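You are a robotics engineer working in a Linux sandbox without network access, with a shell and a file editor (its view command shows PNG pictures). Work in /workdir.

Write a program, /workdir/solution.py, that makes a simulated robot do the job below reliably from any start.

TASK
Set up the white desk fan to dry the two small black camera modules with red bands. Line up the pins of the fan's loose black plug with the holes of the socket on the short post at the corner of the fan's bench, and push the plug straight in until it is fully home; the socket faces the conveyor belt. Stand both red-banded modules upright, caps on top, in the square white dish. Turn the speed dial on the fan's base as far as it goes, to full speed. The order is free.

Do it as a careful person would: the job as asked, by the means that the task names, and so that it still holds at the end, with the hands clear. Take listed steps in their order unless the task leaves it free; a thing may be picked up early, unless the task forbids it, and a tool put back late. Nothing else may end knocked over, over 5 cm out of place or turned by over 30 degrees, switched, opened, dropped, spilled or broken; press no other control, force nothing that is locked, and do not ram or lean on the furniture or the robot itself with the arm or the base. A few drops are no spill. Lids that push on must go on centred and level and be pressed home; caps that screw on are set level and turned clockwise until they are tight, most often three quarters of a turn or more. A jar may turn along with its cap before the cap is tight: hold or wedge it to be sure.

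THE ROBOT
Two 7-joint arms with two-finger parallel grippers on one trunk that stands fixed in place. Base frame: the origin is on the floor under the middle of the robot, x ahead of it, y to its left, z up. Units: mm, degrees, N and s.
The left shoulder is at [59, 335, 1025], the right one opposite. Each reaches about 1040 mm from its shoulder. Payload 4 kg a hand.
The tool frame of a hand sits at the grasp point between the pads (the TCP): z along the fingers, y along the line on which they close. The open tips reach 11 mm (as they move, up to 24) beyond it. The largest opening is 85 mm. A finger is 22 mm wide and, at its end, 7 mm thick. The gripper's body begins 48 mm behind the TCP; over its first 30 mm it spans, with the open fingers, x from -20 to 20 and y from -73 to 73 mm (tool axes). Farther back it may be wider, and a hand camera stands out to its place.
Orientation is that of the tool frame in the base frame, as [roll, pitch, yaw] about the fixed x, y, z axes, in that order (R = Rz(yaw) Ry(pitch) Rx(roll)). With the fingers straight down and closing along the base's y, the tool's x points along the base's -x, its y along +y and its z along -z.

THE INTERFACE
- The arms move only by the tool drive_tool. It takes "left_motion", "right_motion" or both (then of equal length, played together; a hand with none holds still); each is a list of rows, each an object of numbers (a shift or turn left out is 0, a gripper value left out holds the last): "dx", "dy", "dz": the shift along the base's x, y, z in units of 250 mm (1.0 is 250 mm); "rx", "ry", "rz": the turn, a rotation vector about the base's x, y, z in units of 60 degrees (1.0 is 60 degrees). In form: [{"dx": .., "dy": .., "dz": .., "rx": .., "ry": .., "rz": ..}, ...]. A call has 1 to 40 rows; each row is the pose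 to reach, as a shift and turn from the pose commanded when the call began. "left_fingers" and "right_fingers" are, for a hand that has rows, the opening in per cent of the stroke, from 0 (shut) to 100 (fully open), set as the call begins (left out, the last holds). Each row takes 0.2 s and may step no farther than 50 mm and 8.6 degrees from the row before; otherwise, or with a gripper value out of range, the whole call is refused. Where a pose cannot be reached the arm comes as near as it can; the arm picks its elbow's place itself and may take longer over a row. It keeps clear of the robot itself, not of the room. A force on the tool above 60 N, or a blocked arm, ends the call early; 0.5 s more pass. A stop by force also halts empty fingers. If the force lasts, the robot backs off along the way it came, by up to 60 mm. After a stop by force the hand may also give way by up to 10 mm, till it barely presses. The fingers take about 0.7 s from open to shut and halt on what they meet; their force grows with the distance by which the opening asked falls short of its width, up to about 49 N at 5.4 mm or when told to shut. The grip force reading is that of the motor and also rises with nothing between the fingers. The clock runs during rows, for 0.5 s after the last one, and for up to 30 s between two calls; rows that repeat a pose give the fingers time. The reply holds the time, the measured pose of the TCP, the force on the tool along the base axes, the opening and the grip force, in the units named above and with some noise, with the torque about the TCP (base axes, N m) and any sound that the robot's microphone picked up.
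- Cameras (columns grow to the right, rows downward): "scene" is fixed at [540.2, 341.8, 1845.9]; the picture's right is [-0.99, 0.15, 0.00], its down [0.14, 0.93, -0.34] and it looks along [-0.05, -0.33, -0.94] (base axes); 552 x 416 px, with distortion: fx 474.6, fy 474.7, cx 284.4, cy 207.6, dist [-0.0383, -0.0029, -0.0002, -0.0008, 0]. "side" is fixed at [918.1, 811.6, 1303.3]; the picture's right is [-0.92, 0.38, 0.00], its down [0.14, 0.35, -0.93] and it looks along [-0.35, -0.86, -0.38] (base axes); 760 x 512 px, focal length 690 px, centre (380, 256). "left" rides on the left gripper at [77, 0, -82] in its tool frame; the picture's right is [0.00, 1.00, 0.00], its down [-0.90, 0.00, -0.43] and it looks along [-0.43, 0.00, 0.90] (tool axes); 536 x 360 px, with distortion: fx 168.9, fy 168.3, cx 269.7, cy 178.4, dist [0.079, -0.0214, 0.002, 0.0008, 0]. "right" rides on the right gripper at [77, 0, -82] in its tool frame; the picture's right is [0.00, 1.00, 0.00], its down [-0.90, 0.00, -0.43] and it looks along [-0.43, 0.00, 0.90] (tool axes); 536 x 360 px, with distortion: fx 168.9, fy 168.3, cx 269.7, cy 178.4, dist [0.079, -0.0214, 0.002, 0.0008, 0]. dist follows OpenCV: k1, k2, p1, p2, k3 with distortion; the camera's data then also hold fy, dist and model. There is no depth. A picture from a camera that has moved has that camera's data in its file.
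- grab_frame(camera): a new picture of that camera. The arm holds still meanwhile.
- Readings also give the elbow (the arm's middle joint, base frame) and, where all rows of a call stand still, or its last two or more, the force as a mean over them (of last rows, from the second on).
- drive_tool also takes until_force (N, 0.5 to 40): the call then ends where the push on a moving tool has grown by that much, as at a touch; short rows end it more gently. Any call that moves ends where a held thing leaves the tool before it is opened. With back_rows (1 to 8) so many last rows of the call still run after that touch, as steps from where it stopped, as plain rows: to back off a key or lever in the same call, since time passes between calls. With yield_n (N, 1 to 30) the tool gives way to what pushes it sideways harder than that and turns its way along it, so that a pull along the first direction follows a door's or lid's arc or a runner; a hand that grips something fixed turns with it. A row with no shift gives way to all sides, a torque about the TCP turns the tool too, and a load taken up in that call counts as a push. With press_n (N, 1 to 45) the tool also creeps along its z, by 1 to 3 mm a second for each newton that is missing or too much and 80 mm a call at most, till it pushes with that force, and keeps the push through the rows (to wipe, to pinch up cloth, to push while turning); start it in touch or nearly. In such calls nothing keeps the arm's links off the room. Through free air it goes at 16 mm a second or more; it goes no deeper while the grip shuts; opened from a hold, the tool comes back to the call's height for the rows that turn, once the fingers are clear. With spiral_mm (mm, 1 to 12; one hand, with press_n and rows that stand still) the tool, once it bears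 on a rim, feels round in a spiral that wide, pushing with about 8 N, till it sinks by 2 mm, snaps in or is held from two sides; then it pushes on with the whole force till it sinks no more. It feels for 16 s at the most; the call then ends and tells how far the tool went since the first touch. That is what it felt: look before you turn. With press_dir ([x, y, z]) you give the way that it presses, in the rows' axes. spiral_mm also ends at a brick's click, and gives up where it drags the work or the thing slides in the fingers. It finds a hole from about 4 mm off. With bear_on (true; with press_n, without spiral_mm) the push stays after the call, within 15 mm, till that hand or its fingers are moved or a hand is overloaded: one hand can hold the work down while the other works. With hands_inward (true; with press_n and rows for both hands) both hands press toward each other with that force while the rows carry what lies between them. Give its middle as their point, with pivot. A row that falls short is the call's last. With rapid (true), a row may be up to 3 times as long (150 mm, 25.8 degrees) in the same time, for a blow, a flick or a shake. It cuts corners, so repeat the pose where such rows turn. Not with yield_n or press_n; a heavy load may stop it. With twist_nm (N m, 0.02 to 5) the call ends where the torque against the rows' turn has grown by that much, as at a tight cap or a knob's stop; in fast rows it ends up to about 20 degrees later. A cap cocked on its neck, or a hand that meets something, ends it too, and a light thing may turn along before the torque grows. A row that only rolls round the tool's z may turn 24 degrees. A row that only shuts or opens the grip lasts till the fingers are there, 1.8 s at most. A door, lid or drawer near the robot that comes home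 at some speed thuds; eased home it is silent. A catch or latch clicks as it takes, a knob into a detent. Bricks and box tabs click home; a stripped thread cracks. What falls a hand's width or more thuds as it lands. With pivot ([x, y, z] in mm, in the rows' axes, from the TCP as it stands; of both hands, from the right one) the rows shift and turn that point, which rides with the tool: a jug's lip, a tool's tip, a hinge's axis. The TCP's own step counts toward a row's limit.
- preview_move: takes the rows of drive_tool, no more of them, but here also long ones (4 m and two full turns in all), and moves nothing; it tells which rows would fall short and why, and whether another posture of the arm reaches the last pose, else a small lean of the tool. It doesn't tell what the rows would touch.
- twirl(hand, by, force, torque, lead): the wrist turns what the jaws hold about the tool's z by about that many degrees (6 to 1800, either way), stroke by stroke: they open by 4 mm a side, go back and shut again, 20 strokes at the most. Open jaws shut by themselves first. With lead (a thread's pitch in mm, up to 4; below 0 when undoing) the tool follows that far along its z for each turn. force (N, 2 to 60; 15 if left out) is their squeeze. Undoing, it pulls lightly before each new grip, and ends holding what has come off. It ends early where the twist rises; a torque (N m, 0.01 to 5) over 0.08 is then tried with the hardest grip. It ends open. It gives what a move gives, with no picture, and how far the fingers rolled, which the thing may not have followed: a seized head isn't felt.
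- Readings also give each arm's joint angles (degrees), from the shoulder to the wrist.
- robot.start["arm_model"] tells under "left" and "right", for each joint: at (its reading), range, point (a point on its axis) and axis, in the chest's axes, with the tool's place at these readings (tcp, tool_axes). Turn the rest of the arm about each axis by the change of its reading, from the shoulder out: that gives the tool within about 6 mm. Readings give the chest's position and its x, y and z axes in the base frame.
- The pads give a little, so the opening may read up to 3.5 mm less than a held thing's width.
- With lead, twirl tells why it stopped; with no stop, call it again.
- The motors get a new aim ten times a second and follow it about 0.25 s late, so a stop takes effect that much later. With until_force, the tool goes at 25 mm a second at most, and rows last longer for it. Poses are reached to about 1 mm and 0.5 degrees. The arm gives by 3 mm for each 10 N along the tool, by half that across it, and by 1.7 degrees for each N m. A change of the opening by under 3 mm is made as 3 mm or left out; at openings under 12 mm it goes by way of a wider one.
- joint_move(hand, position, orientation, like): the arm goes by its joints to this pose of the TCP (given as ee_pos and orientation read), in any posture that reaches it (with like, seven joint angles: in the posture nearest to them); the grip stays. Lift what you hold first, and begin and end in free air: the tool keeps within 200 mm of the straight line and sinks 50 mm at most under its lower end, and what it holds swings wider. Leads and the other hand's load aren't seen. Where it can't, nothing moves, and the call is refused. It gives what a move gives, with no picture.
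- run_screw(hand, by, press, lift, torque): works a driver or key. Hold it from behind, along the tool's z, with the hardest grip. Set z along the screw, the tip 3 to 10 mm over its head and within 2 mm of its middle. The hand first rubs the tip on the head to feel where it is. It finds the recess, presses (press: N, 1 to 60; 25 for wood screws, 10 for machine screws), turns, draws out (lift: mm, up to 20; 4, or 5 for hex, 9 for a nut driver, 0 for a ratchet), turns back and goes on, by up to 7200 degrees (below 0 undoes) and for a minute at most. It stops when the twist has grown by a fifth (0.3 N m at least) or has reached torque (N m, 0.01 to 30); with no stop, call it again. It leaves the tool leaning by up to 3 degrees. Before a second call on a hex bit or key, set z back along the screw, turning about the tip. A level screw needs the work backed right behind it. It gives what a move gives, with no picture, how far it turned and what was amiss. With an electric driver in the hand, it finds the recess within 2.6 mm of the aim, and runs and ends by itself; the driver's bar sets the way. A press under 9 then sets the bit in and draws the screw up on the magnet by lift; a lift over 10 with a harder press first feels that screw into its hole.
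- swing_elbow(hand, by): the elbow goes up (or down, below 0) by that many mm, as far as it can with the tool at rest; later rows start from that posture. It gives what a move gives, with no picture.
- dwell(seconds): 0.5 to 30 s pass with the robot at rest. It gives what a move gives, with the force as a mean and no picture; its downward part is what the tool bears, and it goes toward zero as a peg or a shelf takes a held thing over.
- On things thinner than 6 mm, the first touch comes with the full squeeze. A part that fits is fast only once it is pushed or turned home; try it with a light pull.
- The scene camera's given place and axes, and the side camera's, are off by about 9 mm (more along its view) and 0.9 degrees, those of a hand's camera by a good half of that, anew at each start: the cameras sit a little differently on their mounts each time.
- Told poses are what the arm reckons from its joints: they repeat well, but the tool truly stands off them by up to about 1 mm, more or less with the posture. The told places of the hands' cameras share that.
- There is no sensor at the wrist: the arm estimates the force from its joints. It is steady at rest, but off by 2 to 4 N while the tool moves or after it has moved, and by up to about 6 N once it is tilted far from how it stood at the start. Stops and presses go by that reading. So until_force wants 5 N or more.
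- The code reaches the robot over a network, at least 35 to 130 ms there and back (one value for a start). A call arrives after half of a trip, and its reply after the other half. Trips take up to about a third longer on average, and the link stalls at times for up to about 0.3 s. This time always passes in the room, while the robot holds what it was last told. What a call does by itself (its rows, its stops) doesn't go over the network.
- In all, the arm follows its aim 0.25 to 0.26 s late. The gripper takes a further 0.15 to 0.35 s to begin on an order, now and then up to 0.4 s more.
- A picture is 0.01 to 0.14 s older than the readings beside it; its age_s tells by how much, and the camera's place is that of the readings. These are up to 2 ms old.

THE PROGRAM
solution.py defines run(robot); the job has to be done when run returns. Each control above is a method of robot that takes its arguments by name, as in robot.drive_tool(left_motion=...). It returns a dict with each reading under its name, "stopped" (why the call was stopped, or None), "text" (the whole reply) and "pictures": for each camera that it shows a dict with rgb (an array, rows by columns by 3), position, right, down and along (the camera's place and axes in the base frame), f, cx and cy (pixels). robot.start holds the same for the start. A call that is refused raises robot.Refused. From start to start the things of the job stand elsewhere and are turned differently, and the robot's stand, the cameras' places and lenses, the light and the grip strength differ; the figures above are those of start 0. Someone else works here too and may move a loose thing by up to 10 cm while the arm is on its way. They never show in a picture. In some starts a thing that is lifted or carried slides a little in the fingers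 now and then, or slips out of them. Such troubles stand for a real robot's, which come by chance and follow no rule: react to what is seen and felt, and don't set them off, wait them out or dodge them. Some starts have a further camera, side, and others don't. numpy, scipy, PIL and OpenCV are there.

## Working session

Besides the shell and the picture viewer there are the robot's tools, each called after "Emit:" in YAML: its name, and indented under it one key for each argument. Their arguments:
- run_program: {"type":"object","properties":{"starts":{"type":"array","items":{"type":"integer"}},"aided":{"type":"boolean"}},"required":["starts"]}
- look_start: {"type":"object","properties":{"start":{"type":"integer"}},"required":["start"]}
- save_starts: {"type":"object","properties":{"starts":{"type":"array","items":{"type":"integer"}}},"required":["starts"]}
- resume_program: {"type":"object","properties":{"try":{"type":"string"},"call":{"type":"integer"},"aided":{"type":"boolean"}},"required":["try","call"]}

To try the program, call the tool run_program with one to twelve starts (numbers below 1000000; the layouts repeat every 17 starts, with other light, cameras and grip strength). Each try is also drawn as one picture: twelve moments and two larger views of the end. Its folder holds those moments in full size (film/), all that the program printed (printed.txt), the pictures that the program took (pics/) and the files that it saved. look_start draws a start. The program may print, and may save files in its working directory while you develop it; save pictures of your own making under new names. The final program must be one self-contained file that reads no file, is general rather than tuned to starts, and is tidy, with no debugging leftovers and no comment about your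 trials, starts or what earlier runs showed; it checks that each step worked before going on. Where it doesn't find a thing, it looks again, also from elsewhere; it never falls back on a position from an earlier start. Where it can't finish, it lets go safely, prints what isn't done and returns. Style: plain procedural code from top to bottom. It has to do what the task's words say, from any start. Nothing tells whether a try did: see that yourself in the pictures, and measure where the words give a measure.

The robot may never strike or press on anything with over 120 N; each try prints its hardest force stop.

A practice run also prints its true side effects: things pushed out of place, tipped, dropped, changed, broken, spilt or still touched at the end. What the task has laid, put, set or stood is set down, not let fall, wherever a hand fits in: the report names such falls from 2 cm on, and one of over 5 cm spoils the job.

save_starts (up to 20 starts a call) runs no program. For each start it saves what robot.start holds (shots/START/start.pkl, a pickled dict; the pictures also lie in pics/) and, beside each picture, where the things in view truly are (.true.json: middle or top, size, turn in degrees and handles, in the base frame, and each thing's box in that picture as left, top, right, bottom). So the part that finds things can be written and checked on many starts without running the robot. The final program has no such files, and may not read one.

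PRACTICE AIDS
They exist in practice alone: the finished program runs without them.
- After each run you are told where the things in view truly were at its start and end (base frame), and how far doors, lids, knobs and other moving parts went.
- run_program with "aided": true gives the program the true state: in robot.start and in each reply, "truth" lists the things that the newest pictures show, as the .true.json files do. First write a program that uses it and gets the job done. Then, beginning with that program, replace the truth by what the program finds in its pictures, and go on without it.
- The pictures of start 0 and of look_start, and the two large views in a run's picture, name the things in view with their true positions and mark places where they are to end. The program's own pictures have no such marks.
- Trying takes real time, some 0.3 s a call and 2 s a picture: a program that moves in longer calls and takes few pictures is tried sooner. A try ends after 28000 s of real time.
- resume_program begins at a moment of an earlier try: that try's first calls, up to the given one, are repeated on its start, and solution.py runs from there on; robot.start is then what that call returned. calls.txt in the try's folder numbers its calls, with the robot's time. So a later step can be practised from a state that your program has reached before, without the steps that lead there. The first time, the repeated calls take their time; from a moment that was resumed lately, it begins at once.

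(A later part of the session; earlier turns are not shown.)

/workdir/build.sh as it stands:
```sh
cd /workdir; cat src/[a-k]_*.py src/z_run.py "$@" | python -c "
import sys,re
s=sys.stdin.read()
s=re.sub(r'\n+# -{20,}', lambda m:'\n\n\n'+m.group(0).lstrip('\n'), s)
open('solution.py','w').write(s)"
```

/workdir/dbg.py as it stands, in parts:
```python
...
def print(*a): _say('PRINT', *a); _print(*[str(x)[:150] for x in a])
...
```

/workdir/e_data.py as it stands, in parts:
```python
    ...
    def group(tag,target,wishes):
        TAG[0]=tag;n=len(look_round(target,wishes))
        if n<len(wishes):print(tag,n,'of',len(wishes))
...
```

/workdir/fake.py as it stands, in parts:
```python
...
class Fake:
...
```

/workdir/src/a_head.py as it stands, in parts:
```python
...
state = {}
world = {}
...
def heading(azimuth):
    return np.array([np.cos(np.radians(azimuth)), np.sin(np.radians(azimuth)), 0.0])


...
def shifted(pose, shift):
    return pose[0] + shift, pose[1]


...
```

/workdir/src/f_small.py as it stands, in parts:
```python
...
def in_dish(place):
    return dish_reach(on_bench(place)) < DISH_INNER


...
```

```bash
cd /workdir && for d in runs/0[2-4]*; do if ! grep -q "TEST" $d/printed.txt 2>/dev/null; then grep -h -v "All done\|slipped" $d/printed.txt | sed "s/^/$(basename $d): /" | cut -c1-110 | uniq -c | head -4; fi; done | grep -v "^ *[0-9]* 02[0-2]\|_start38" | head -50
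```

```text
     10 023_start18: stand_modules: the dish has moved
      1 023_start18: Not done: the two modules standing in the dish
     10 025_start47: stand_modules: the fingers did not close on the module as planned
      1 025_start47: Not done: the two modules standing in the dish
      1 026_start47: 4 9:25.5/22 11:25.5/22 13:25.5/21 14:25.5/22 15:25.5/21 16:24.8/16
      1 026_start47: 7 9:25.3/21 11:25.3/17 13:25.3/16 14:25.3/17 15:25.3/18 16:25.3/16
      1 026_start47: 1 9:25.3/17 11:24.4/17 13:24.4/17 14:24.4/16 15:23.9/16 16:23.9/18
      1 027_start48: stand_modules: a module is not where it was put
      1 031_start4: stand_modules: fewer than two modules stand in the dish
      4 032_start0: plug_in: something holds the plug back
      1 032_start0: plug_in: the hand was stopped while carrying the plug
      1 036_start105: find_fan_and_socket: the fan's dial was not found
      4 036_start105: turn_dial: the fan's dial was not found
      1 036_start105: Not done: the dial at full speed
```

```bash
cd /workdir && cat > t5.py <<'E'
import os,re,numpy as np
from fake import Fake
n=0
for run in sorted(os.listdir('runs')):
    f=f'runs/{run}/dbg.txt'
    if run<'015' or not os.path.exists(f): continue
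    t=open(f).read()
    if 'calibrate' not in t: continue
    s=int(run.split('start')[1]);T=Fake(s%17,{}).start['truth']
    so=np.array([t for t in T if t['name']=='socket'][0]['centre'])[:2]
    pl=np.array([t for t in T if t['name']=='desk fan plug'][0]['centre'])[:2]
    out=[];n+=1
    head=t.split('plan_move_to_dish')[0]
    for m in re.findall(r'<\[([-\d. ]+)\]','\n'.join(l for l in head.splitlines() if 'fit_module' in l)):
        p=np.array(m.split(),float)[:2];e=min(np.linalg.norm(p-so-o) for o in ([285,143],[193,192]))
        if e>6: out.append(('module',p.round(),round(e)))
    m=re.search(r'fit_plug <\[([-\d. ]+)\]',t)
    if m:
        p=np.array(m.group(1).split(),float)[:2]
        if np.linalg.norm(p-pl)>14: out.append(('plug',p.round(),pl))
    if out: print(run,out)
print(n)
E
python t5.py
```

```text
031_start4 [('module', array([844., -27.]), 267), ('module', array([846., -29.]), 270), ('module', array([846., -29.]), 270), ('module', array([846., -29.]), 270), ('module', array([851., -33.]), 276), ('module', array([862., -42.]), 291), ('module', array([894., -62.]), 328), ('module', array([564., 237.]), 50)]
032_start0 [('plug', array([496., 136.]), array([523., 122.]))]
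033_start3 [('plug', array([520.,  49.]), array([494.,  99.]))]
86
```

```bash
cd /workdir && cat > x_moved.py <<'E'


_left = {"module": 1, "plug": 1, "dish": 1}
def _off(name):
    if "rng" not in state:
        state["rng"] = np.random.default_rng(int(state["robot"].start["pictures"]["left"]["rgb"].sum()))
    _left[name] -= 1
    d = state["rng"].choice([7, 12, 25]) * heading(state["rng"].uniform(0, 360))
    print("TEST MOVE", name, d.round())
    return d
_mtd = move_to_dish
def move_to_dish(module, others):
    if _left["module"]:
        module = shifted(module, _off("module"))
    elif _left["dish"]:
        d = _off("dish")
        world["dish"] = world["dish"] + d
        others = [shifted(o, d) if in_dish(o[0] + d) else o for o in others]
    return _mtd(module, others)
_lp = locate_plug
def locate_plug():
    plug = _lp()
    return shifted(plug, _off("plug")) if _left["plug"] else plug
E
bash build.sh dbg.py x_moved.py && python -c "import solution"
```

```text
(no output)
```

Emit:
run_program:
  starts: [209,237,251,239,307,329]
  aided: true

```text
start 209: the program ran to its end; ended at 689 s after 336 calls; force stops 0; side effects: none; picture: runs/046_start209/film.png
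truly, at the start (base frame, mm): desk fan plug middle [561.0, 105.0, 781.0], turned 113.0 degrees; socket middle [423.0, -1.0, 845.0], turned 135.0 degrees; red-banded reject module middle [707.0, 141.0, 770.0], turned 135.0 degrees; weighing dish top [856.0, 97.0, 763.0], turned -97.0 degrees; red-banded reject module middle [615.0, 191.0, 770.0], turned 135.0 degrees; desk fan speed dial middle [740.0, -133.0, 807.0], turned to 0.0 degrees (shut 0.0, open 120.0); round cap middle [615.0, 191.0, 777.0], turned 135.0 degrees; desk fan vanes middle [713.0, -143.0, 1025.0], turned to -0.0 degrees (shut 0.0, open 180.0); desk fan cord middle [632.0, 43.0, 767.0]; round cap middle [707.0, 141.0, 777.0], turned 135.0 degrees; desk fan middle [674.0, -157.0, 959.0], turned 110.0 degrees
truly, at the end (base frame, mm): desk fan plug middle [433.0, 8.0, 845.0], turned 136.0 degrees; socket middle [423.0, -1.0, 845.0], turned 135.0 degrees; red-banded reject module middle [835.0, 94.0, 774.0], turned 155.0 degrees; weighing dish top [856.0, 97.0, 763.0], turned -97.0 degrees; red-banded reject module middle [875.0, 90.0, 774.0], turned 135.0 degrees; desk fan speed dial middle [740.0, -133.0, 807.0], turned to 120.0 degrees (shut 0.0, open 120.0); desk fan cord middle [532.0, -1.0, 770.0]; desk fan vanes middle [713.0, -143.0, 1025.0], turned to 342939.0 degrees (shut 0.0, open 180.0)
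truly, parts that move: desk fan speed dial turns from 0 (shut) to 120 (open) degrees: 0 at the start, 0 to 120 on the way, 120 at the end; desk fan vanes turns from 0 (shut) to 180 (open) degrees: -0 at the start, -0 to 342939 on the way, 342939 at the end; belt speed dial turns from 0 (shut) to 180 (open) degrees: 0 at the start, 0 to 0 on the way, 0 at the end; tester hood turns from 0 (shut) to 105 (open) degrees: -0 at the start, -0 to -0 on the way, -0 at the end
TEST MOVE module [ -3. -25.   0.]
stand_modules: the module has moved
TEST MOVE dish [-2.  7.  0.]
stand_modules: the dish has moved
TEST MOVE plug [24. -7.  0.]
plug_in: the plug has moved
All done.

start 237: the program ran to its end; ended at 688 s after 320 calls; force stops 0; side effects: none; picture: runs/046_start237/film.png
truly, at the start (base frame, mm): desk fan plug middle [724.0, 64.0, 781.0], turned 7.0 degrees; socket middle [352.0, -1.0, 845.0], turned 135.0 degrees; red-banded reject module middle [636.0, 141.0, 770.0], turned 135.0 degrees; weighing dish top [914.0, -26.0, 763.0], turned 35.0 degrees; red-banded reject module middle [544.0, 191.0, 770.0], turned 135.0 degrees; desk fan speed dial middle [669.0, -133.0, 807.0], turned to 0.0 degrees (shut 0.0, open 120.0); desk fan vanes middle [643.0, -143.0, 1025.0], turned to -0.0 degrees (shut 0.0, open 180.0); desk fan middle [604.0, -157.0, 959.0], turned 110.0 degrees; desk fan cord middle [640.0, -19.0, 767.0]; round cap middle [544.0, 191.0, 777.0], turned 135.0 degrees
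truly, at the end (base frame, mm): desk fan plug middle [362.0, 8.0, 845.0], turned 134.0 degrees; socket middle [352.0, -1.0, 845.0], turned 135.0 degrees; red-banded reject module middle [911.0, -43.0, 774.0], turned 152.0 degrees; weighing dish top [914.0, -26.0, 763.0], turned 35.0 degrees; red-banded reject module middle [888.0, -16.0, 774.0], turned 154.0 degrees; desk fan speed dial middle [669.0, -132.0, 807.0], turned to 120.0 degrees (shut 0.0, open 120.0); desk fan cord middle [464.0, 4.0, 771.0]
truly, parts that move: desk fan speed dial turns from 0 (shut) to 120 (open) degrees: 0 at the start, 0 to 120 on the way, 120 at the end; desk fan vanes turns from 0 (shut) to 180 (open) degrees: -0 at the start, -0 to 319343 on the way, 319343 at the end; belt speed dial turns from 0 (shut) to 180 (open) degrees: 0 at the start, 0 to 0 on the way, 0 at the end; belt main switch turns from 0 (shut) to 90 (open) degrees: 0 at the start, 0 to 0 on the way, 0 at the end; belt stop button slides from 0 (shut) to 4 (open) mm: -0 at the start, -0 to -0 on the way, -0 at the end; belt start button slides from 0 (shut) to 4 (open) mm: -0 at the start, -0 to -0 on the way, -0 at the end; tester hood turns from 0 (shut) to 105 (open) degrees: -0 at the start, -0 to -0 on the way, -0 at the end; emergency stop knob slides from 0 (shut) to 7 (open) mm: 0 at the start, 0 to 0 on the way, 0 at the end
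TEST MOVE module [11. 23.  0.]
stand_modules: the module has moved
TEST MOVE dish [19. 16.  0.]
stand_modules: the dish has moved
TEST MOVE plug [ 14. -21.   0.]
plug_in: the plug has moved
All done.

start 251: the program ran to its end; ended at 757 s after 339 calls; force stops 0; side effects: none; picture: runs/046_start251/film.png
truly, at the start (base frame, mm): desk fan plug middle [487.0, 166.0, 781.0], turned 70.0 degrees; socket middle [387.0, 34.0, 845.0], turned 135.0 degrees; red-banded reject module middle [672.0, 177.0, 770.0], turned 135.0 degrees; weighing dish top [999.0, -39.0, 763.0], turned 121.0 degrees; red-banded reject module middle [580.0, 226.0, 770.0], turned 135.0 degrees; desk fan speed dial middle [705.0, -98.0, 807.0], turned to 0.0 degrees (shut 0.0, open 120.0); desk fan vanes middle [678.0, -108.0, 1025.0], turned to -0.0 degrees (shut 0.0, open 180.0); desk fan middle [639.0, -122.0, 959.0], turned 110.0 degrees; desk fan cord middle [547.0, 73.0, 788.0]
truly, at the end (base frame, mm): desk fan plug middle [397.0, 44.0, 845.0], turned 135.0 degrees; socket middle [387.0, 34.0, 845.0], turned 135.0 degrees; red-banded reject module middle [974.0, -46.0, 774.0], turned 149.0 degrees; weighing dish top [999.0, -39.0, 763.0], turned 121.0 degrees; red-banded reject module middle [958.0, -22.0, 774.0], turned 143.0 degrees; desk fan speed dial middle [704.0, -97.0, 807.0], turned to 120.0 degrees (shut 0.0, open 120.0)
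truly, parts that move: desk fan speed dial turns from 0 (shut) to 120 (open) degrees: 0 at the start, 0 to 120 on the way, 120 at the end; desk fan vanes turns from 0 (shut) to 180 (open) degrees: -0 at the start, -0 to 372410 on the way, 372410 at the end; belt speed dial turns from 0 (shut) to 180 (open) degrees: 0 at the start, 0 to 0 on the way, 0 at the end; belt main switch turns from 0 (shut) to 90 (open) degrees: 0 at the start, 0 to 0 on the way, 0 at the end; tester hood turns from 0 (shut) to 105 (open) degrees: -0 at the start, -0 to -0 on the way, -0 at the end; belt start button slides from 0 (shut) to 4 (open) mm: -0 at the start, -0 to -0 on the way, -0 at the end; belt stop button slides from 0 (shut) to 4 (open) mm: -0 at the start, -0 to -0 on the way, -0 at the end; emergency stop knob slides from 0 (shut) to 7 (open) mm: 0 at the start, 0 to 0 on the way, 0 at the end
TEST MOVE module [-1. 12.  0.]
stand_modules: the module has moved
TEST MOVE dish [24.  6.  0.]
stand_modules: the dish has moved
TEST MOVE plug [ 5. 24.  0.]
plug_in: the plug has moved
All done.

start 239: the program ran to its end; ended at 566 s after 270 calls; force stops 0; side effects: none; picture: runs/046_start239/film.png
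truly, at the start (base frame, mm): desk fan plug middle [471.0, 127.0, 781.0], turned 100.0 degrees; socket middle [352.0, -1.0, 845.0], turned 135.0 degrees; red-banded reject module middle [636.0, 141.0, 770.0], turned 135.0 degrees; weighing dish top [863.0, 15.0, 763.0], turned 87.0 degrees; red-banded reject module middle [544.0, 191.0, 770.0], turned 135.0 degrees; desk fan speed dial middle [669.0, -133.0, 807.0], turned to 0.0 degrees (shut 0.0, open 120.0); desk fan vanes middle [643.0, -143.0, 1025.0], turned to -0.0 degrees (shut 0.0, open 180.0); desk fan middle [604.0, -157.0, 959.0], turned 110.0 degrees; round cap middle [544.0, 191.0, 777.0], turned 135.0 degrees; desk fan cord middle [549.0, 47.0, 768.0]; round cap middle [636.0, 141.0, 777.0], turned 135.0 degrees
truly, at the end (base frame, mm): desk fan plug middle [362.0, 8.0, 845.0], turned 134.0 degrees; socket middle [352.0, -1.0, 845.0], turned 135.0 degrees; red-banded reject module middle [848.0, 22.0, 774.0], turned 158.0 degrees; weighing dish top [863.0, 15.0, 763.0], turned 87.0 degrees; red-banded reject module middle [881.0, 1.0, 774.0], turned 135.0 degrees; desk fan speed dial middle [669.0, -133.0, 807.0], turned to 120.0 degrees (shut 0.0, open 120.0); desk fan cord middle [461.0, -1.0, 770.0]; desk fan vanes middle [642.0, -143.0, 1025.0], turned to 313881.8 degrees (shut 0.0, open 180.0)
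truly, parts that move: desk fan speed dial turns from 0 (shut) to 120 (open) degrees: 0 at the start, 0 to 120 on the way, 120 at the end; desk fan vanes turns from 0 (shut) to 180 (open) degrees: -0 at the start, -0 to 313882 on the way, 313882 at the end; belt speed dial turns from 0 (shut) to 180 (open) degrees: 0 at the start, 0 to 0 on the way, 0 at the end; belt main switch turns from 0 (shut) to 90 (open) degrees: 0 at the start, 0 to 0 on the way, 0 at the end
TEST MOVE module [-0. -7.  0.]
stand_modules: the module has moved
TEST MOVE dish [2. 7. 0.]
TEST MOVE plug [11. -6.  0.]
plug_in: the plug has moved
All done.

start 307: the program ran to its end; ended at 648 s after 310 calls; force stops 0; side effects: none; picture: runs/046_start307/film.png
truly, at the start (base frame, mm): desk fan plug middle [471.0, 127.0, 781.0], turned 100.0 degrees; socket middle [352.0, -1.0, 845.0], turned 135.0 degrees; red-banded reject module middle [636.0, 141.0, 770.0], turned 135.0 degrees; weighing dish top [863.0, 15.0, 763.0], turned 87.0 degrees; red-banded reject module middle [544.0, 191.0, 770.0], turned 135.0 degrees; desk fan speed dial middle [669.0, -133.0, 807.0], turned to 0.0 degrees (shut 0.0, open 120.0); desk fan vanes middle [643.0, -143.0, 1025.0], turned to -0.0 degrees (shut 0.0, open 180.0); round cap middle [544.0, 191.0, 777.0], turned 135.0 degrees; desk fan middle [604.0, -157.0, 959.0], turned 110.0 degrees; desk fan cord middle [549.0, 47.0, 768.0]; round cap middle [636.0, 141.0, 777.0], turned 135.0 degrees
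truly, at the end (base frame, mm): desk fan plug middle [362.0, 8.0, 845.0], turned 135.0 degrees; socket middle [352.0, -1.0, 845.0], turned 135.0 degrees; red-banded reject module middle [849.0, 14.0, 774.0], turned 155.0 degrees; weighing dish top [863.0, 15.0, 763.0], turned 87.0 degrees; red-banded reject module middle [882.0, -3.0, 774.0], turned 135.0 degrees; desk fan speed dial middle [669.0, -133.0, 807.0], turned to 120.0 degrees (shut 0.0, open 120.0); desk fan cord middle [461.0, 0.0, 770.0]; desk fan vanes middle [642.0, -143.0, 1025.0], turned to 312072.6 degrees (shut 0.0, open 180.0)
truly, parts that move: desk fan speed dial turns from 0 (shut) to 120 (open) degrees: 0 at the start, 0 to 120 on the way, 120 at the end; desk fan vanes turns from 0 (shut) to 180 (open) degrees: -0 at the start, -0 to 312073 on the way, 312073 at the end; belt speed dial turns from 0 (shut) to 180 (open) degrees: 0 at the start, 0 to 0 on the way, 0 at the end; emergency stop knob slides from 0 (shut) to 7 (open) mm: 0 at the start, 0 to 0 on the way, 0 at the end; belt main switch turns from 0 (shut) to 90 (open) degrees: 0 at the start, 0 to 0 on the way, 0 at the end
TEST MOVE module [-2.  7.  0.]
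stand_modules: the module has moved
TEST MOVE dish [ 1. 12.  0.]
stand_modules: the dish has moved
TEST MOVE plug [5. 5. 0.]
plug_in: the plug has moved
All done.

start 329: the program ran to its end; ended at 976 s after 444 calls; force stops 0; side effects: none; picture: runs/046_start329/film.png
truly, at the start (base frame, mm): desk fan plug middle [482.0, 138.0, 781.0], turned 82.0 degrees; socket middle [352.0, -1.0, 845.0], turned 135.0 degrees; red-banded reject module middle [636.0, 141.0, 770.0], turned 135.0 degrees; weighing dish top [907.0, -106.0, 763.0], turned -119.0 degrees; red-banded reject module middle [544.0, 191.0, 770.0], turned 135.0 degrees; desk fan speed dial middle [669.0, -133.0, 807.0], turned to 0.0 degrees (shut 0.0, open 120.0); desk fan vanes middle [643.0, -143.0, 1025.0], turned to -0.0 degrees (shut 0.0, open 180.0); desk fan middle [604.0, -157.0, 959.0], turned 110.0 degrees; round cap middle [544.0, 191.0, 777.0], turned 135.0 degrees; desk fan cord middle [540.0, 38.0, 769.0]; round cap middle [636.0, 141.0, 777.0], turned 135.0 degrees
truly, at the end (base frame, mm): desk fan plug middle [362.0, 9.0, 845.0], turned 136.0 degrees; socket middle [352.0, -1.0, 845.0], turned 135.0 degrees; red-banded reject module middle [889.0, -84.0, 774.0], turned 12.0 degrees; weighing dish top [907.0, -106.0, 763.0], turned -119.0 degrees; red-banded reject module middle [920.0, -117.0, 774.0], turned 154.0 degrees; desk fan speed dial middle [669.0, -133.0, 807.0], turned to 120.0 degrees (shut 0.0, open 120.0); desk fan vanes middle [642.0, -143.0, 1025.0], turned to 331826.8 degrees (shut 0.0, open 180.0); desk fan cord middle [457.0, -8.0, 770.0]
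truly, parts that move: desk fan speed dial turns from 0 (shut) to 120 (open) degrees: 0 at the start, 0 to 120 on the way, 120 at the end; desk fan vanes turns from 0 (shut) to 180 (open) degrees: -0 at the start, -0 to 331827 on the way, 331827 at the end; belt speed dial turns from 0 (shut) to 180 (open) degrees: 0 at the start, 0 to 0 on the way, 0 at the end; belt main switch turns from 0 (shut) to 90 (open) degrees: 0 at the start, 0 to 0 on the way, 0 at the end; belt stop button slides from 0 (shut) to 4 (open) mm: -0 at the start, -0 to -0 on the way, -0 at the end; emergency stop knob slides from 0 (shut) to 7 (open) mm: 0 at the start, 0 to 0 on the way, 0 at the end
TEST MOVE module [-10.  -7.   0.]
stand_modules: the module has moved
TEST MOVE dish [-10.  -6.   0.]
stand_modules: the dish has moved
stand_modules: the module slipped out of the fingers
stand_modules: the module slipped out of the fingers
TEST MOVE plug [12. 22.  0.]
plug_in: the plug has moved
All done.
```

```bash
cd /workdir && bash build.sh && cp -r src src_bak_047 && cp solution.py final_047.py && python -c "import solution" && wc -l solution.py && awk 'length>120' solution.py; grep -n "open(\|pickle\|dbg\|truth\|TEST\|import " solution.py; grep -n "print(" solution.py; grep -n "#" solution.py | grep -v -- "-----"; sed -n 1,62p solution.py | tail -20
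```

```text
1804 solution.py
5:import itertools
7:import cv2
8:import numpy as np
9:from scipy.ndimage import map_coordinates
10:from scipy.optimize import least_squares
11:from scipy.spatial import cKDTree
12:from scipy.spatial.transform import Rotation
1782:            print(f"{step.__name__}: {trouble}")
1804:    print("Not done: " + "; ".join(undone) if undone else "All done.")
37:# The socket's post, plate and foot: the middle and half size of each, in the socket's axes from between its holes.
40:# For each thing that is carried: its width, how far the fingers are told to close beyond that, and their opening
41:# to come and go. A module is held lightly, so that its cap stays on.
47:# Sets of views over the bench: the spot looked at, then the view's azimuth, elevation and distance.
53:# Views of the socket: the angle to its axis, the elevation, the distance, and a roll of the camera.
57:# Ways to stand a module in the dish, the best first: the height of the fingers over the module's foot,
58:# the height from which it is let go where the hand does not fit in, and the clearance wanted.
1561:        # On its side, it is taken by its ends, above the cord's sleeve, and rolled over.
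1799:        # A job that is done already is only looked at, so the last two make sure that nothing came undone.

CELL = 3.0
PLAN = np.meshgrid(np.arange(200, 1200, CELL), np.arange(-450, 500, CELL))

# Sets of views over the bench: the spot looked at, then the view's azimuth, elevation and distance.
SIDE_VIEWS = [((620, 200), -95, 58, 360), ((520, 260), -70, 52, 380), ((740, 260), -110, 55, 380)]
SURVEYS = [[((500, 180), -35, 76, 340), ((620, 260), -55, 68, 340), ((620, 200), -95, 58, 360)],
           [((540, 170), -120, 62, 330), ((440, 330), -45, 75, 330), ((740, 100), -35, 62, 300)],
           [((680, 120), -80, 55, 320), ((580, 330), -10, 78, 330), ((420, 200), -85, 78, 330)]]

# Views of the socket: the angle to its axis, the elevation, the distance, and a roll of the camera.
SOCKET_VIEWS = [(15, 50, 240), (30, 35, 160, 35), (0, 30, 150), (-15, 45, 160, -40), (5, 62, 130),
                (37, 50, 140, -30), (-8, 40, 200, 20), (22, 58, 170), (10, 35, 135, -20)]

# Ways to stand a module in the dish, the best first: the height of the fingers over the module's foot,
# the height from which it is let go where the hand does not fit in, and the clearance wanted.
PLACINGS = [(6, 0, 13), (8, 0, 9), (13, 0, 7), (14.5, 0, 4.5),
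            (14.5, 6, 4.5), (14.5, 12, 4.5), (14.5, 16, 4), (16, 17, 3)]

state = {}
```

Emit:
run_program:
  starts: [400,401,402,403,404,405,406,407,408,409,410,411]

```text
start 400: the program ran to its end; ended at 484 s after 225 calls; force stops 0; side effects: none; picture: runs/047_start400/film.png
truly, at the start (base frame, mm): desk fan plug middle [537.0, 172.0, 780.0], turned -107.0 degrees; socket middle [352.0, 69.0, 845.0], turned 135.0 degrees; red-banded reject module middle [636.0, 212.0, 770.0], turned 135.0 degrees; weighing dish top [809.0, 74.0, 763.0], turned 54.0 degrees; red-banded reject module middle [544.0, 262.0, 770.0], turned 135.0 degrees; desk fan speed dial middle [669.0, -63.0, 807.0], turned to 0.0 degrees (shut 0.0, open 120.0); desk fan vanes middle [643.0, -72.0, 1025.0], turned to -0.0 degrees (shut 0.0, open 180.0); round cap middle [544.0, 262.0, 777.0], turned 135.0 degrees; round cap middle [636.0, 212.0, 777.0], turned 135.0 degrees; desk fan middle [604.0, -87.0, 959.0], turned 110.0 degrees; desk fan cord middle [497.0, 105.0, 774.0]
truly, at the end (base frame, mm): desk fan plug middle [362.0, 79.0, 845.0], turned 135.0 degrees; socket middle [352.0, 69.0, 845.0], turned 135.0 degrees; red-banded reject module middle [793.0, 84.0, 774.0], turned 136.0 degrees; weighing dish top [809.0, 73.0, 763.0], turned 55.0 degrees; red-banded reject module middle [827.0, 66.0, 774.0], turned 136.0 degrees; desk fan speed dial middle [669.0, -62.0, 807.0], turned to 120.0 degrees (shut 0.0, open 120.0); desk fan cord middle [462.0, 65.0, 791.0]; desk fan vanes middle [642.0, -72.0, 1025.0], turned to 345735.3 degrees (shut 0.0, open 180.0)
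truly, parts that move: desk fan speed dial turns from 0 (shut) to 120 (open) degrees: 0 at the start, 0 to 120 on the way, 120 at the end; desk fan vanes turns from 0 (shut) to 180 (open) degrees: -0 at the start, -0 to 345735 on the way, 345735 at the end; belt speed dial turns from 0 (shut) to 180 (open) degrees: 0 at the start, 0 to 0 on the way, 0 at the end; belt main switch turns from 0 (shut) to 90 (open) degrees: 0 at the start, 0 to 0 on the way, 0 at the end; emergency stop knob slides from 0 (shut) to 7 (open) mm: 0 at the start, 0 to 0 on the way, 0 at the end; tester hood turns from 0 (shut) to 105 (open) degrees: -0 at the start, -0 to -0 on the way, -0 at the end
All done.

start 401: the program ran to its end; ended at 456 s after 219 calls; force stops 0; side effects: none; picture: runs/047_start401/film.png
truly, at the start (base frame, mm): desk fan plug middle [667.0, 71.0, 781.0], turned 24.0 degrees; socket middle [352.0, -1.0, 845.0], turned 135.0 degrees; red-banded reject module middle [636.0, 141.0, 770.0], turned 135.0 degrees; weighing dish top [907.0, -66.0, 763.0], turned -155.0 degrees; red-banded reject module middle [544.0, 191.0, 770.0], turned 135.0 degrees; desk fan speed dial middle [669.0, -133.0, 807.0], turned to 0.0 degrees (shut 0.0, open 120.0); desk fan vanes middle [643.0, -143.0, 1025.0], turned to -0.0 degrees (shut 0.0, open 180.0); desk fan middle [604.0, -157.0, 959.0], turned 110.0 degrees; round cap middle [544.0, 191.0, 777.0], turned 135.0 degrees; round cap middle [636.0, 141.0, 777.0], turned 135.0 degrees; desk fan cord middle [602.0, -8.0, 767.0]
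truly, at the end (base frame, mm): desk fan plug middle [362.0, 9.0, 845.0], turned 136.0 degrees; socket middle [352.0, -1.0, 845.0], turned 135.0 degrees; red-banded reject module middle [911.0, -64.0, 774.0], turned 175.0 degrees; weighing dish top [907.0, -66.0, 763.0], turned -155.0 degrees; red-banded reject module middle [939.0, -78.0, 774.0], turned 154.0 degrees; desk fan speed dial middle [669.0, -133.0, 807.0], turned to 120.0 degrees (shut 0.0, open 120.0); desk fan vanes middle [643.0, -143.0, 1025.0], turned to 323145.6 degrees (shut 0.0, open 180.0); desk fan cord middle [454.0, -37.0, 780.0]
truly, parts that move: desk fan speed dial turns from 0 (shut) to 120 (open) degrees: 0 at the start, 0 to 120 on the way, 120 at the end; desk fan vanes turns from 0 (shut) to 180 (open) degrees: -0 at the start, -0 to 323146 on the way, 323146 at the end; belt speed dial turns from 0 (shut) to 180 (open) degrees: 0 at the start, 0 to 0 on the way, 0 at the end; belt main switch turns from 0 (shut) to 90 (open) degrees: 0 at the start, 0 to 0 on the way, 0 at the end; belt stop button slides from 0 (shut) to 4 (open) mm: -0 at the start, -0 to -0 on the way, -0 at the end; emergency stop knob slides from 0 (shut) to 7 (open) mm: 0 at the start, 0 to 0 on the way, 0 at the end
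All done.

start 402: the program ran to its end; ended at 462 s after 230 calls; force stops 0; side effects: none; picture: runs/047_start402/film.png
truly, at the start (base frame, mm): desk fan plug middle [563.0, 122.0, 781.0], turned 2.0 degrees; socket middle [352.0, -1.0, 845.0], turned 135.0 degrees; red-banded reject module middle [636.0, 141.0, 770.0], turned 135.0 degrees; weighing dish top [784.0, 114.0, 763.0], turned -14.0 degrees; red-banded reject module middle [544.0, 191.0, 770.0], turned 135.0 degrees; desk fan speed dial middle [669.0, -133.0, 807.0], turned to 0.0 degrees (shut 0.0, open 120.0); desk fan vanes middle [643.0, -143.0, 1025.0], turned to -0.0 degrees (shut 0.0, open 180.0); round cap middle [544.0, 191.0, 777.0], turned 135.0 degrees; desk fan cord middle [537.0, 23.0, 787.0]; desk fan middle [604.0, -157.0, 959.0], turned 110.0 degrees; round cap middle [636.0, 141.0, 777.0], turned 135.0 degrees
truly, at the end (base frame, mm): desk fan plug middle [362.0, 8.0, 845.0], turned 135.0 degrees; socket middle [352.0, -1.0, 845.0], turned 135.0 degrees; red-banded reject module middle [763.0, 115.0, 774.0], turned 155.0 degrees; weighing dish top [784.0, 114.0, 763.0], turned -14.0 degrees; red-banded reject module middle [804.0, 109.0, 774.0], turned 135.0 degrees; desk fan speed dial middle [669.0, -133.0, 807.0], turned to 120.0 degrees (shut 0.0, open 120.0); desk fan cord middle [456.0, -13.0, 782.0]; desk fan vanes middle [642.0, -143.0, 1025.0], turned to 339120.9 degrees (shut 0.0, open 180.0)
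truly, parts that move: desk fan speed dial turns from 0 (shut) to 120 (open) degrees: 0 at the start, 0 to 120 on the way, 120 at the end; desk fan vanes turns from 0 (shut) to 180 (open) degrees: -0 at the start, -0 to 339121 on the way, 339121 at the end; belt main switch turns from 0 (shut) to 90 (open) degrees: 0 at the start, 0 to 0 on the way, 0 at the end
All done.

start 403: the program ran to its end; ended at 496 s after 232 calls; force stops 0; side effects: none; picture: runs/047_start403/film.png
truly, at the start (base frame, mm): desk fan plug middle [429.0, -18.0, 781.0], turned 166.0 degrees; socket middle [352.0, -1.0, 845.0], turned 135.0 degrees; red-banded reject module middle [636.0, 141.0, 770.0], turned 135.0 degrees; weighing dish top [878.0, -26.0, 763.0], turned 143.0 degrees; red-banded reject module middle [544.0, 191.0, 770.0], turned 135.0 degrees; desk fan speed dial middle [669.0, -133.0, 807.0], turned to 0.0 degrees (shut 0.0, open 120.0); desk fan vanes middle [643.0, -143.0, 1025.0], turned to -0.0 degrees (shut 0.0, open 180.0); round cap middle [544.0, 191.0, 777.0], turned 135.0 degrees; desk fan cord middle [498.0, 22.0, 771.0]; round cap middle [636.0, 141.0, 777.0], turned 135.0 degrees; desk fan middle [604.0, -157.0, 959.0], turned 110.0 degrees
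truly, at the end (base frame, mm): desk fan plug middle [362.0, 8.0, 845.0], turned 134.0 degrees; socket middle [352.0, -1.0, 845.0], turned 135.0 degrees; red-banded reject module middle [901.0, -44.0, 774.0], turned 136.0 degrees; weighing dish top [878.0, -26.0, 763.0], turned 143.0 degrees; red-banded reject module middle [865.0, -17.0, 774.0], turned 135.0 degrees; desk fan speed dial middle [669.0, -132.0, 807.0], turned to 120.0 degrees (shut 0.0, open 120.0); desk fan cord middle [459.0, 1.0, 770.0]; desk fan vanes middle [642.0, -142.0, 1025.0], turned to 333673.7 degrees (shut 0.0, open 180.0)
truly, parts that move: desk fan speed dial turns from 0 (shut) to 120 (open) degrees: 0 at the start, 0 to 120 on the way, 120 at the end; desk fan vanes turns from 0 (shut) to 180 (open) degrees: -0 at the start, -0 to 333674 on the way, 333674 at the end; belt speed dial turns from 0 (shut) to 180 (open) degrees: 0 at the start, 0 to 0 on the way, 0 at the end; emergency stop knob slides from 0 (shut) to 7 (open) mm: 0 at the start, 0 to 0 on the way, 0 at the end; belt main switch turns from 0 (shut) to 90 (open) degrees: 0 at the start, 0 to 0 on the way, 0 at the end
All done.

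start 404: the program ran to its end; ended at 491 s after 225 calls; force stops 0; side effects: none; picture: runs/047_start404/film.png
truly, at the start (base frame, mm): desk fan plug middle [487.0, 166.0, 781.0], turned 70.0 degrees; socket middle [387.0, 34.0, 845.0], turned 135.0 degrees; red-banded reject module middle [672.0, 177.0, 770.0], turned 135.0 degrees; weighing dish top [999.0, -39.0, 763.0], turned 121.0 degrees; red-banded reject module middle [580.0, 226.0, 770.0], turned 135.0 degrees; desk fan speed dial middle [705.0, -98.0, 807.0], turned to 0.0 degrees (shut 0.0, open 120.0); desk fan vanes middle [678.0, -108.0, 1025.0], turned to -0.0 degrees (shut 0.0, open 180.0); desk fan middle [639.0, -122.0, 959.0], turned 110.0 degrees; round cap middle [580.0, 226.0, 777.0], turned 135.0 degrees; desk fan cord middle [547.0, 73.0, 788.0]
truly, at the end (base frame, mm): desk fan plug middle [397.0, 44.0, 845.0], turned 136.0 degrees; socket middle [387.0, 34.0, 845.0], turned 135.0 degrees; red-banded reject module middle [999.0, -22.0, 774.0], turned 139.0 degrees; weighing dish top [999.0, -39.0, 763.0], turned 121.0 degrees; red-banded reject module middle [972.0, -20.0, 774.0], turned 148.0 degrees; desk fan speed dial middle [705.0, -98.0, 807.0], turned to 120.0 degrees (shut 0.0, open 120.0); desk fan cord middle [490.0, 25.0, 782.0]
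truly, parts that move: desk fan speed dial turns from 0 (shut) to 120 (open) degrees: 0 at the start, 0 to 120 on the way, 120 at the end; desk fan vanes turns from 0 (shut) to 180 (open) degrees: -0 at the start, -0 to 338484 on the way, 338484 at the end; belt speed dial turns from 0 (shut) to 180 (open) degrees: 0 at the start, 0 to 0 on the way, 0 at the end; tester hood turns from 0 (shut) to 105 (open) degrees: -0 at the start, -0 to -0 on the way, -0 at the end
All done.

start 405: the program ran to its end; ended at 430 s after 209 calls; force stops 0; side effects: none; picture: runs/047_start405/film.png
truly, at the start (base frame, mm): desk fan plug middle [576.0, 137.0, 781.0], turned 42.0 degrees; socket middle [387.0, 34.0, 845.0], turned 135.0 degrees; red-banded reject module middle [672.0, 177.0, 770.0], turned 135.0 degrees; weighing dish top [856.0, 78.0, 763.0], turned -37.0 degrees; red-banded reject module middle [580.0, 226.0, 770.0], turned 135.0 degrees; desk fan speed dial middle [705.0, -98.0, 807.0], turned to 0.0 degrees (shut 0.0, open 120.0); desk fan vanes middle [678.0, -108.0, 1025.0], turned to -0.0 degrees (shut 0.0, open 180.0); round cap middle [580.0, 226.0, 777.0], turned 135.0 degrees; desk fan cord middle [581.0, 59.0, 791.0]; desk fan middle [639.0, -122.0, 959.0], turned 110.0 degrees; round cap middle [672.0, 177.0, 777.0], turned 135.0 degrees
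truly, at the end (base frame, mm): desk fan plug middle [397.0, 44.0, 845.0], turned 135.0 degrees; socket middle [387.0, 34.0, 845.0], turned 135.0 degrees; red-banded reject module middle [841.0, 90.0, 774.0], turned 135.0 degrees; weighing dish top [856.0, 78.0, 763.0], turned -37.0 degrees; red-banded reject module middle [874.0, 70.0, 774.0], turned 135.0 degrees; desk fan speed dial middle [704.0, -97.0, 807.0], turned to 120.0 degrees (shut 0.0, open 120.0); desk fan cord middle [491.0, 25.0, 786.0]; desk fan vanes middle [677.0, -107.0, 1025.0], turned to 330350.4 degrees (shut 0.0, open 180.0)
truly, parts that move: desk fan speed dial turns from 0 (shut) to 120 (open) degrees: 0 at the start, 0 to 120 on the way, 120 at the end; desk fan vanes turns from 0 (shut) to 180 (open) degrees: -0 at the start, -0 to 330350 on the way, 330350 at the end; belt speed dial turns from 0 (shut) to 180 (open) degrees: 0 at the start, 0 to 0 on the way, 0 at the end; belt main switch turns from 0 (shut) to 90 (open) degrees: 0 at the start, 0 to 0 on the way, 0 at the end; tester hood turns from 0 (shut) to 105 (open) degrees: -0 at the start, -0 to -0 on the way, -0 at the end; emergency stop knob slides from 0 (shut) to 7 (open) mm: 0 at the start, 0 to 0 on the way, 0 at the end; belt stop button slides from 0 (shut) to 4 (open) mm: -0 at the start, -0 to -0 on the way, -0 at the end; belt start button slides from 0 (shut) to 4 (open) mm: -0 at the start, -0 to -0 on the way, -0 at the end
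All done.

start 406: the program ran to its end; ended at 670 s after 318 calls; force stops 0; side effects: none; picture: runs/047_start406/film.png
truly, at the start (base frame, mm): desk fan plug middle [465.0, 22.0, 781.0], turned -76.0 degrees; socket middle [423.0, -72.0, 845.0], turned 135.0 degrees; red-banded reject module middle [707.0, 71.0, 770.0], turned 135.0 degrees; weighing dish top [829.0, 52.0, 763.0], turned -36.0 degrees; red-banded reject module middle [615.0, 120.0, 770.0], turned 135.0 degrees; desk fan speed dial middle [740.0, -204.0, 807.0], turned to 0.0 degrees (shut 0.0, open 120.0); desk fan vanes middle [713.0, -214.0, 1025.0], turned to -0.0 degrees (shut 0.0, open 180.0)
truly, at the end (base frame, mm): desk fan plug middle [433.0, -62.0, 845.0], turned 135.0 degrees; socket middle [423.0, -72.0, 845.0], turned 135.0 degrees; red-banded reject module middle [816.0, 66.0, 774.0], turned 115.0 degrees; weighing dish top [830.0, 52.0, 763.0], turned -36.0 degrees; red-banded reject module middle [847.0, 40.0, 774.0], turned -17.0 degrees; desk fan speed dial middle [740.0, -203.0, 807.0], turned to 120.0 degrees (shut 0.0, open 120.0)
truly, parts that move: desk fan speed dial turns from 0 (shut) to 120 (open) degrees: 0 at the start, 0 to 120 on the way, 120 at the end; desk fan vanes turns from 0 (shut) to 180 (open) degrees: -0 at the start, -0 to 380262 on the way, 380262 at the end; belt main switch turns from 0 (shut) to 90 (open) degrees: 0 at the start, 0 to 0 on the way, 0 at the end; belt speed dial turns from 0 (shut) to 180 (open) degrees: 0 at the start, 0 to 0 on the way, 0 at the end
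stand_modules: the module slipped out of the fingers
stand_modules: the module slipped out of the fingers
All done.

start 407: the program ran to its end; ended at 451 s after 214 calls; force stops 0; side effects: none; picture: runs/047_start407/film.png
truly, at the start (base frame, mm): desk fan plug middle [724.0, 64.0, 781.0], turned 7.0 degrees; socket middle [352.0, -1.0, 845.0], turned 135.0 degrees; red-banded reject module middle [636.0, 141.0, 770.0], turned 135.0 degrees; weighing dish top [914.0, -26.0, 763.0], turned 35.0 degrees; red-banded reject module middle [544.0, 191.0, 770.0], turned 135.0 degrees; desk fan speed dial middle [669.0, -133.0, 807.0], turned to 0.0 degrees (shut 0.0, open 120.0); desk fan vanes middle [643.0, -143.0, 1025.0], turned to -0.0 degrees (shut 0.0, open 180.0); round cap middle [544.0, 191.0, 777.0], turned 135.0 degrees; round cap middle [636.0, 141.0, 777.0], turned 135.0 degrees; desk fan middle [604.0, -157.0, 959.0], turned 110.0 degrees; desk fan cord middle [640.0, -19.0, 767.0]
truly, at the end (base frame, mm): desk fan plug middle [362.0, 8.0, 845.0], turned 135.0 degrees; socket middle [352.0, -1.0, 845.0], turned 135.0 degrees; red-banded reject module middle [897.0, -21.0, 774.0], turned 155.0 degrees; weighing dish top [914.0, -26.0, 763.0], turned 35.0 degrees; red-banded reject module middle [935.0, -31.0, 774.0], turned 155.0 degrees; desk fan speed dial middle [669.0, -133.0, 807.0], turned to 120.0 degrees (shut 0.0, open 120.0); desk fan cord middle [464.0, 4.0, 771.0]; desk fan vanes middle [642.0, -143.0, 1025.0], turned to 320821.2 degrees (shut 0.0, open 180.0); desk fan middle [603.0, -157.0, 959.0], turned 110.0 degrees
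truly, parts that move: desk fan speed dial turns from 0 (shut) to 120 (open) degrees: 0 at the start, 0 to 120 on the way, 120 at the end; desk fan vanes turns from 0 (shut) to 180 (open) degrees: -0 at the start, -0 to 320821 on the way, 320821 at the end; belt speed dial turns from 0 (shut) to 180 (open) degrees: 0 at the start, 0 to 0 on the way, 0 at the end; belt main switch turns from 0 (shut) to 90 (open) degrees: 0 at the start, 0 to 0 on the way, 0 at the end; belt start button slides from 0 (shut) to 4 (open) mm: -0 at the start, -0 to -0 on the way, -0 at the end; belt stop button slides from 0 (shut) to 4 (open) mm: -0 at the start, -0 to -0 on the way, -0 at the end; emergency stop knob slides from 0 (shut) to 7 (open) mm: 0 at the start, 0 to 0 on the way, 0 at the end
All done.

start 408: the program ran to its end; ended at 470 s after 220 calls; force stops 0; side effects: none; picture: runs/047_start408/film.png
truly, at the start (base frame, mm): desk fan plug middle [523.0, 122.0, 780.0], turned -83.0 degrees; socket middle [387.0, 34.0, 845.0], turned 135.0 degrees; red-banded reject module middle [672.0, 177.0, 770.0], turned 135.0 degrees; weighing dish top [857.0, 65.0, 763.0], turned 74.0 degrees; red-banded reject module middle [580.0, 226.0, 770.0], turned 135.0 degrees; desk fan speed dial middle [705.0, -98.0, 807.0], turned to 0.0 degrees (shut 0.0, open 120.0); desk fan vanes middle [678.0, -108.0, 1025.0], turned to -0.0 degrees (shut 0.0, open 180.0); desk fan middle [639.0, -122.0, 959.0], turned 110.0 degrees; desk fan cord middle [507.0, 46.0, 774.0]
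truly, at the end (base frame, mm): desk fan plug middle [398.0, 44.0, 845.0], turned 134.0 degrees; socket middle [387.0, 34.0, 845.0], turned 135.0 degrees; red-banded reject module middle [836.0, 66.0, 774.0], turned 155.0 degrees; weighing dish top [857.0, 65.0, 763.0], turned 74.0 degrees; red-banded reject module middle [876.0, 60.0, 774.0], turned 135.0 degrees; desk fan speed dial middle [705.0, -98.0, 807.0], turned to 120.0 degrees (shut 0.0, open 120.0)
truly, parts that move: desk fan speed dial turns from 0 (shut) to 120 (open) degrees: 0 at the start, 0 to 120 on the way, 120 at the end; desk fan vanes turns from 0 (shut) to 180 (open) degrees: -0 at the start, -0 to 345274 on the way, 345274 at the end; belt speed dial turns from 0 (shut) to 180 (open) degrees: 0 at the start, 0 to 0 on the way, 0 at the end; belt main switch turns from 0 (shut) to 90 (open) degrees: 0 at the start, 0 to 0 on the way, 0 at the end; emergency stop knob slides from 0 (shut) to 7 (open) mm: 0 at the start, 0 to 0 on the way, 0 at the end
All done.

start 409: the program ran to its end; ended at 421 s after 209 calls; force stops 0; side effects: none; picture: runs/047_start409/film.png
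truly, at the start (base frame, mm): desk fan plug middle [471.0, 127.0, 781.0], turned 100.0 degrees; socket middle [352.0, -1.0, 845.0], turned 135.0 degrees; red-banded reject module middle [636.0, 141.0, 770.0], turned 135.0 degrees; weighing dish top [863.0, 15.0, 763.0], turned 87.0 degrees; red-banded reject module middle [544.0, 191.0, 770.0], turned 135.0 degrees; desk fan speed dial middle [669.0, -133.0, 807.0], turned to 0.0 degrees (shut 0.0, open 120.0); desk fan vanes middle [643.0, -143.0, 1025.0], turned to -0.0 degrees (shut 0.0, open 180.0); desk fan middle [604.0, -157.0, 959.0], turned 110.0 degrees; desk fan cord middle [549.0, 47.0, 768.0]
truly, at the end (base frame, mm): desk fan plug middle [362.0, 8.0, 845.0], turned 135.0 degrees; socket middle [352.0, -1.0, 845.0], turned 135.0 degrees; red-banded reject module middle [848.0, 7.0, 774.0], turned 155.0 degrees; weighing dish top [863.0, 15.0, 763.0], turned 87.0 degrees; red-banded reject module middle [882.0, -2.0, 774.0], turned 135.0 degrees; desk fan speed dial middle [669.0, -132.0, 807.0], turned to 120.0 degrees (shut 0.0, open 120.0); desk fan vanes middle [642.0, -142.0, 1025.0], turned to 317195.1 degrees (shut 0.0, open 180.0)
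truly, parts that move: desk fan speed dial turns from 0 (shut) to 120 (open) degrees: 0 at the start, 0 to 120 on the way, 120 at the end; desk fan vanes turns from 0 (shut) to 180 (open) degrees: -0 at the start, -0 to 317195 on the way, 317195 at the end; belt speed dial turns from 0 (shut) to 180 (open) degrees: 0 at the start, 0 to 0 on the way, 0 at the end; emergency stop knob slides from 0 (shut) to 7 (open) mm: 0 at the start, 0 to 0 on the way, 0 at the end; belt main switch turns from 0 (shut) to 90 (open) degrees: 0 at the start, 0 to 0 on the way, 0 at the end
All done.

start 410: the program ran to its end; ended at 468 s after 227 calls; force stops 0; side effects: none; picture: runs/047_start410/film.png
truly, at the start (base frame, mm): desk fan plug middle [567.0, 129.0, 781.0], turned -47.0 degrees; socket middle [423.0, -1.0, 845.0], turned 135.0 degrees; red-banded reject module middle [707.0, 141.0, 770.0], turned 135.0 degrees; weighing dish top [855.0, 32.0, 763.0], turned 0.0 degrees; red-banded reject module middle [615.0, 191.0, 770.0], turned 135.0 degrees; desk fan speed dial middle [740.0, -133.0, 807.0], turned to 0.0 degrees (shut 0.0, open 120.0); desk fan vanes middle [713.0, -143.0, 1025.0], turned to -0.0 degrees (shut 0.0, open 180.0); desk fan middle [674.0, -157.0, 959.0], turned 110.0 degrees; desk fan cord middle [550.0, 13.0, 779.0]; round cap middle [615.0, 191.0, 777.0], turned 135.0 degrees; round cap middle [707.0, 141.0, 777.0], turned 135.0 degrees
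truly, at the end (base frame, mm): desk fan plug middle [433.0, 8.0, 845.0], turned 136.0 degrees; socket middle [423.0, -1.0, 845.0], turned 135.0 degrees; red-banded reject module middle [844.0, 35.0, 774.0], turned 156.0 degrees; weighing dish top [855.0, 32.0, 763.0], turned 0.0 degrees; red-banded reject module middle [875.0, 15.0, 774.0], turned 155.0 degrees; desk fan speed dial middle [740.0, -133.0, 807.0], turned to 120.0 degrees (shut 0.0, open 120.0); desk fan cord middle [525.0, -21.0, 791.0]
truly, parts that move: desk fan speed dial turns from 0 (shut) to 120 (open) degrees: 0 at the start, 0 to 120 on the way, 120 at the end; desk fan vanes turns from 0 (shut) to 180 (open) degrees: -0 at the start, -0 to 332350 on the way, 332350 at the end; belt speed dial turns from 0 (shut) to 180 (open) degrees: 0 at the start, 0 to 0 on the way, 0 at the end
All done.

start 411: the program ran to its end; ended at 482 s after 225 calls; force stops 0; side effects: none; picture: runs/047_start411/film.png
truly, at the start (base frame, mm): desk fan plug middle [494.0, 99.0, 779.0], turned -100.0 degrees; socket middle [352.0, -1.0, 845.0], turned 135.0 degrees; red-banded reject module middle [636.0, 141.0, 770.0], turned 135.0 degrees; weighing dish top [830.0, 6.0, 763.0], turned 118.0 degrees; red-banded reject module middle [544.0, 191.0, 770.0], turned 135.0 degrees; desk fan speed dial middle [669.0, -133.0, 807.0], turned to 0.0 degrees (shut 0.0, open 120.0); desk fan vanes middle [643.0, -143.0, 1025.0], turned to -0.0 degrees (shut 0.0, open 180.0); round cap middle [544.0, 191.0, 777.0], turned 135.0 degrees; desk fan cord middle [482.0, 28.0, 773.0]; desk fan middle [604.0, -157.0, 959.0], turned 110.0 degrees; round cap middle [636.0, 141.0, 777.0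], turned 135.0 degrees
truly, at the end (base frame, mm): desk fan plug middle [362.0, 9.0, 845.0], turned 136.0 degrees; socket middle [352.0, -1.0, 845.0], turned 135.0 degrees; red-banded reject module middle [819.0, 12.0, 774.0], turned 155.0 degrees; weighing dish top [830.0, 6.0, 763.0], turned 118.0 degrees; red-banded reject module middle [852.0, -1.0, 774.0], turned 158.0 degrees; desk fan speed dial middle [669.0, -133.0, 807.0], turned to 120.0 degrees (shut 0.0, open 120.0); desk fan cord middle [466.0, 3.0, 778.0]
truly, parts that move: desk fan speed dial turns from 0 (shut) to 120 (open) degrees: 0 at the start, 0 to 120 on the way, 120 at the end; desk fan vanes turns from 0 (shut) to 180 (open) degrees: -0 at the start, -0 to 318814 on the way, 318814 at the end; belt speed dial turns from 0 (shut) to 180 (open) degrees: 0 at the start, 0 to 0 on the way, 0 at the end; belt main switch turns from 0 (shut) to 90 (open) degrees: 0 at the start, 0 to 0 on the way, 0 at the end; emergency stop knob slides from 0 (shut) to 7 (open) mm: 0 at the start, 0 to 0 on the way, 0 at the end
All done.
```

```bash
cd /workdir && cmp solution.py final_047.py && wc -l solution.py && grep -n "open(\|pickle\|truth\|imwrite" solution.py | head; ls runs | tail -15
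```

```text
1804 solution.py
046_start251
046_start307
046_start329
047_start400
047_start401
047_start402
047_start403
047_start404
047_start405
047_start406
047_start407
047_start408
047_start409
047_start410
047_start411
```

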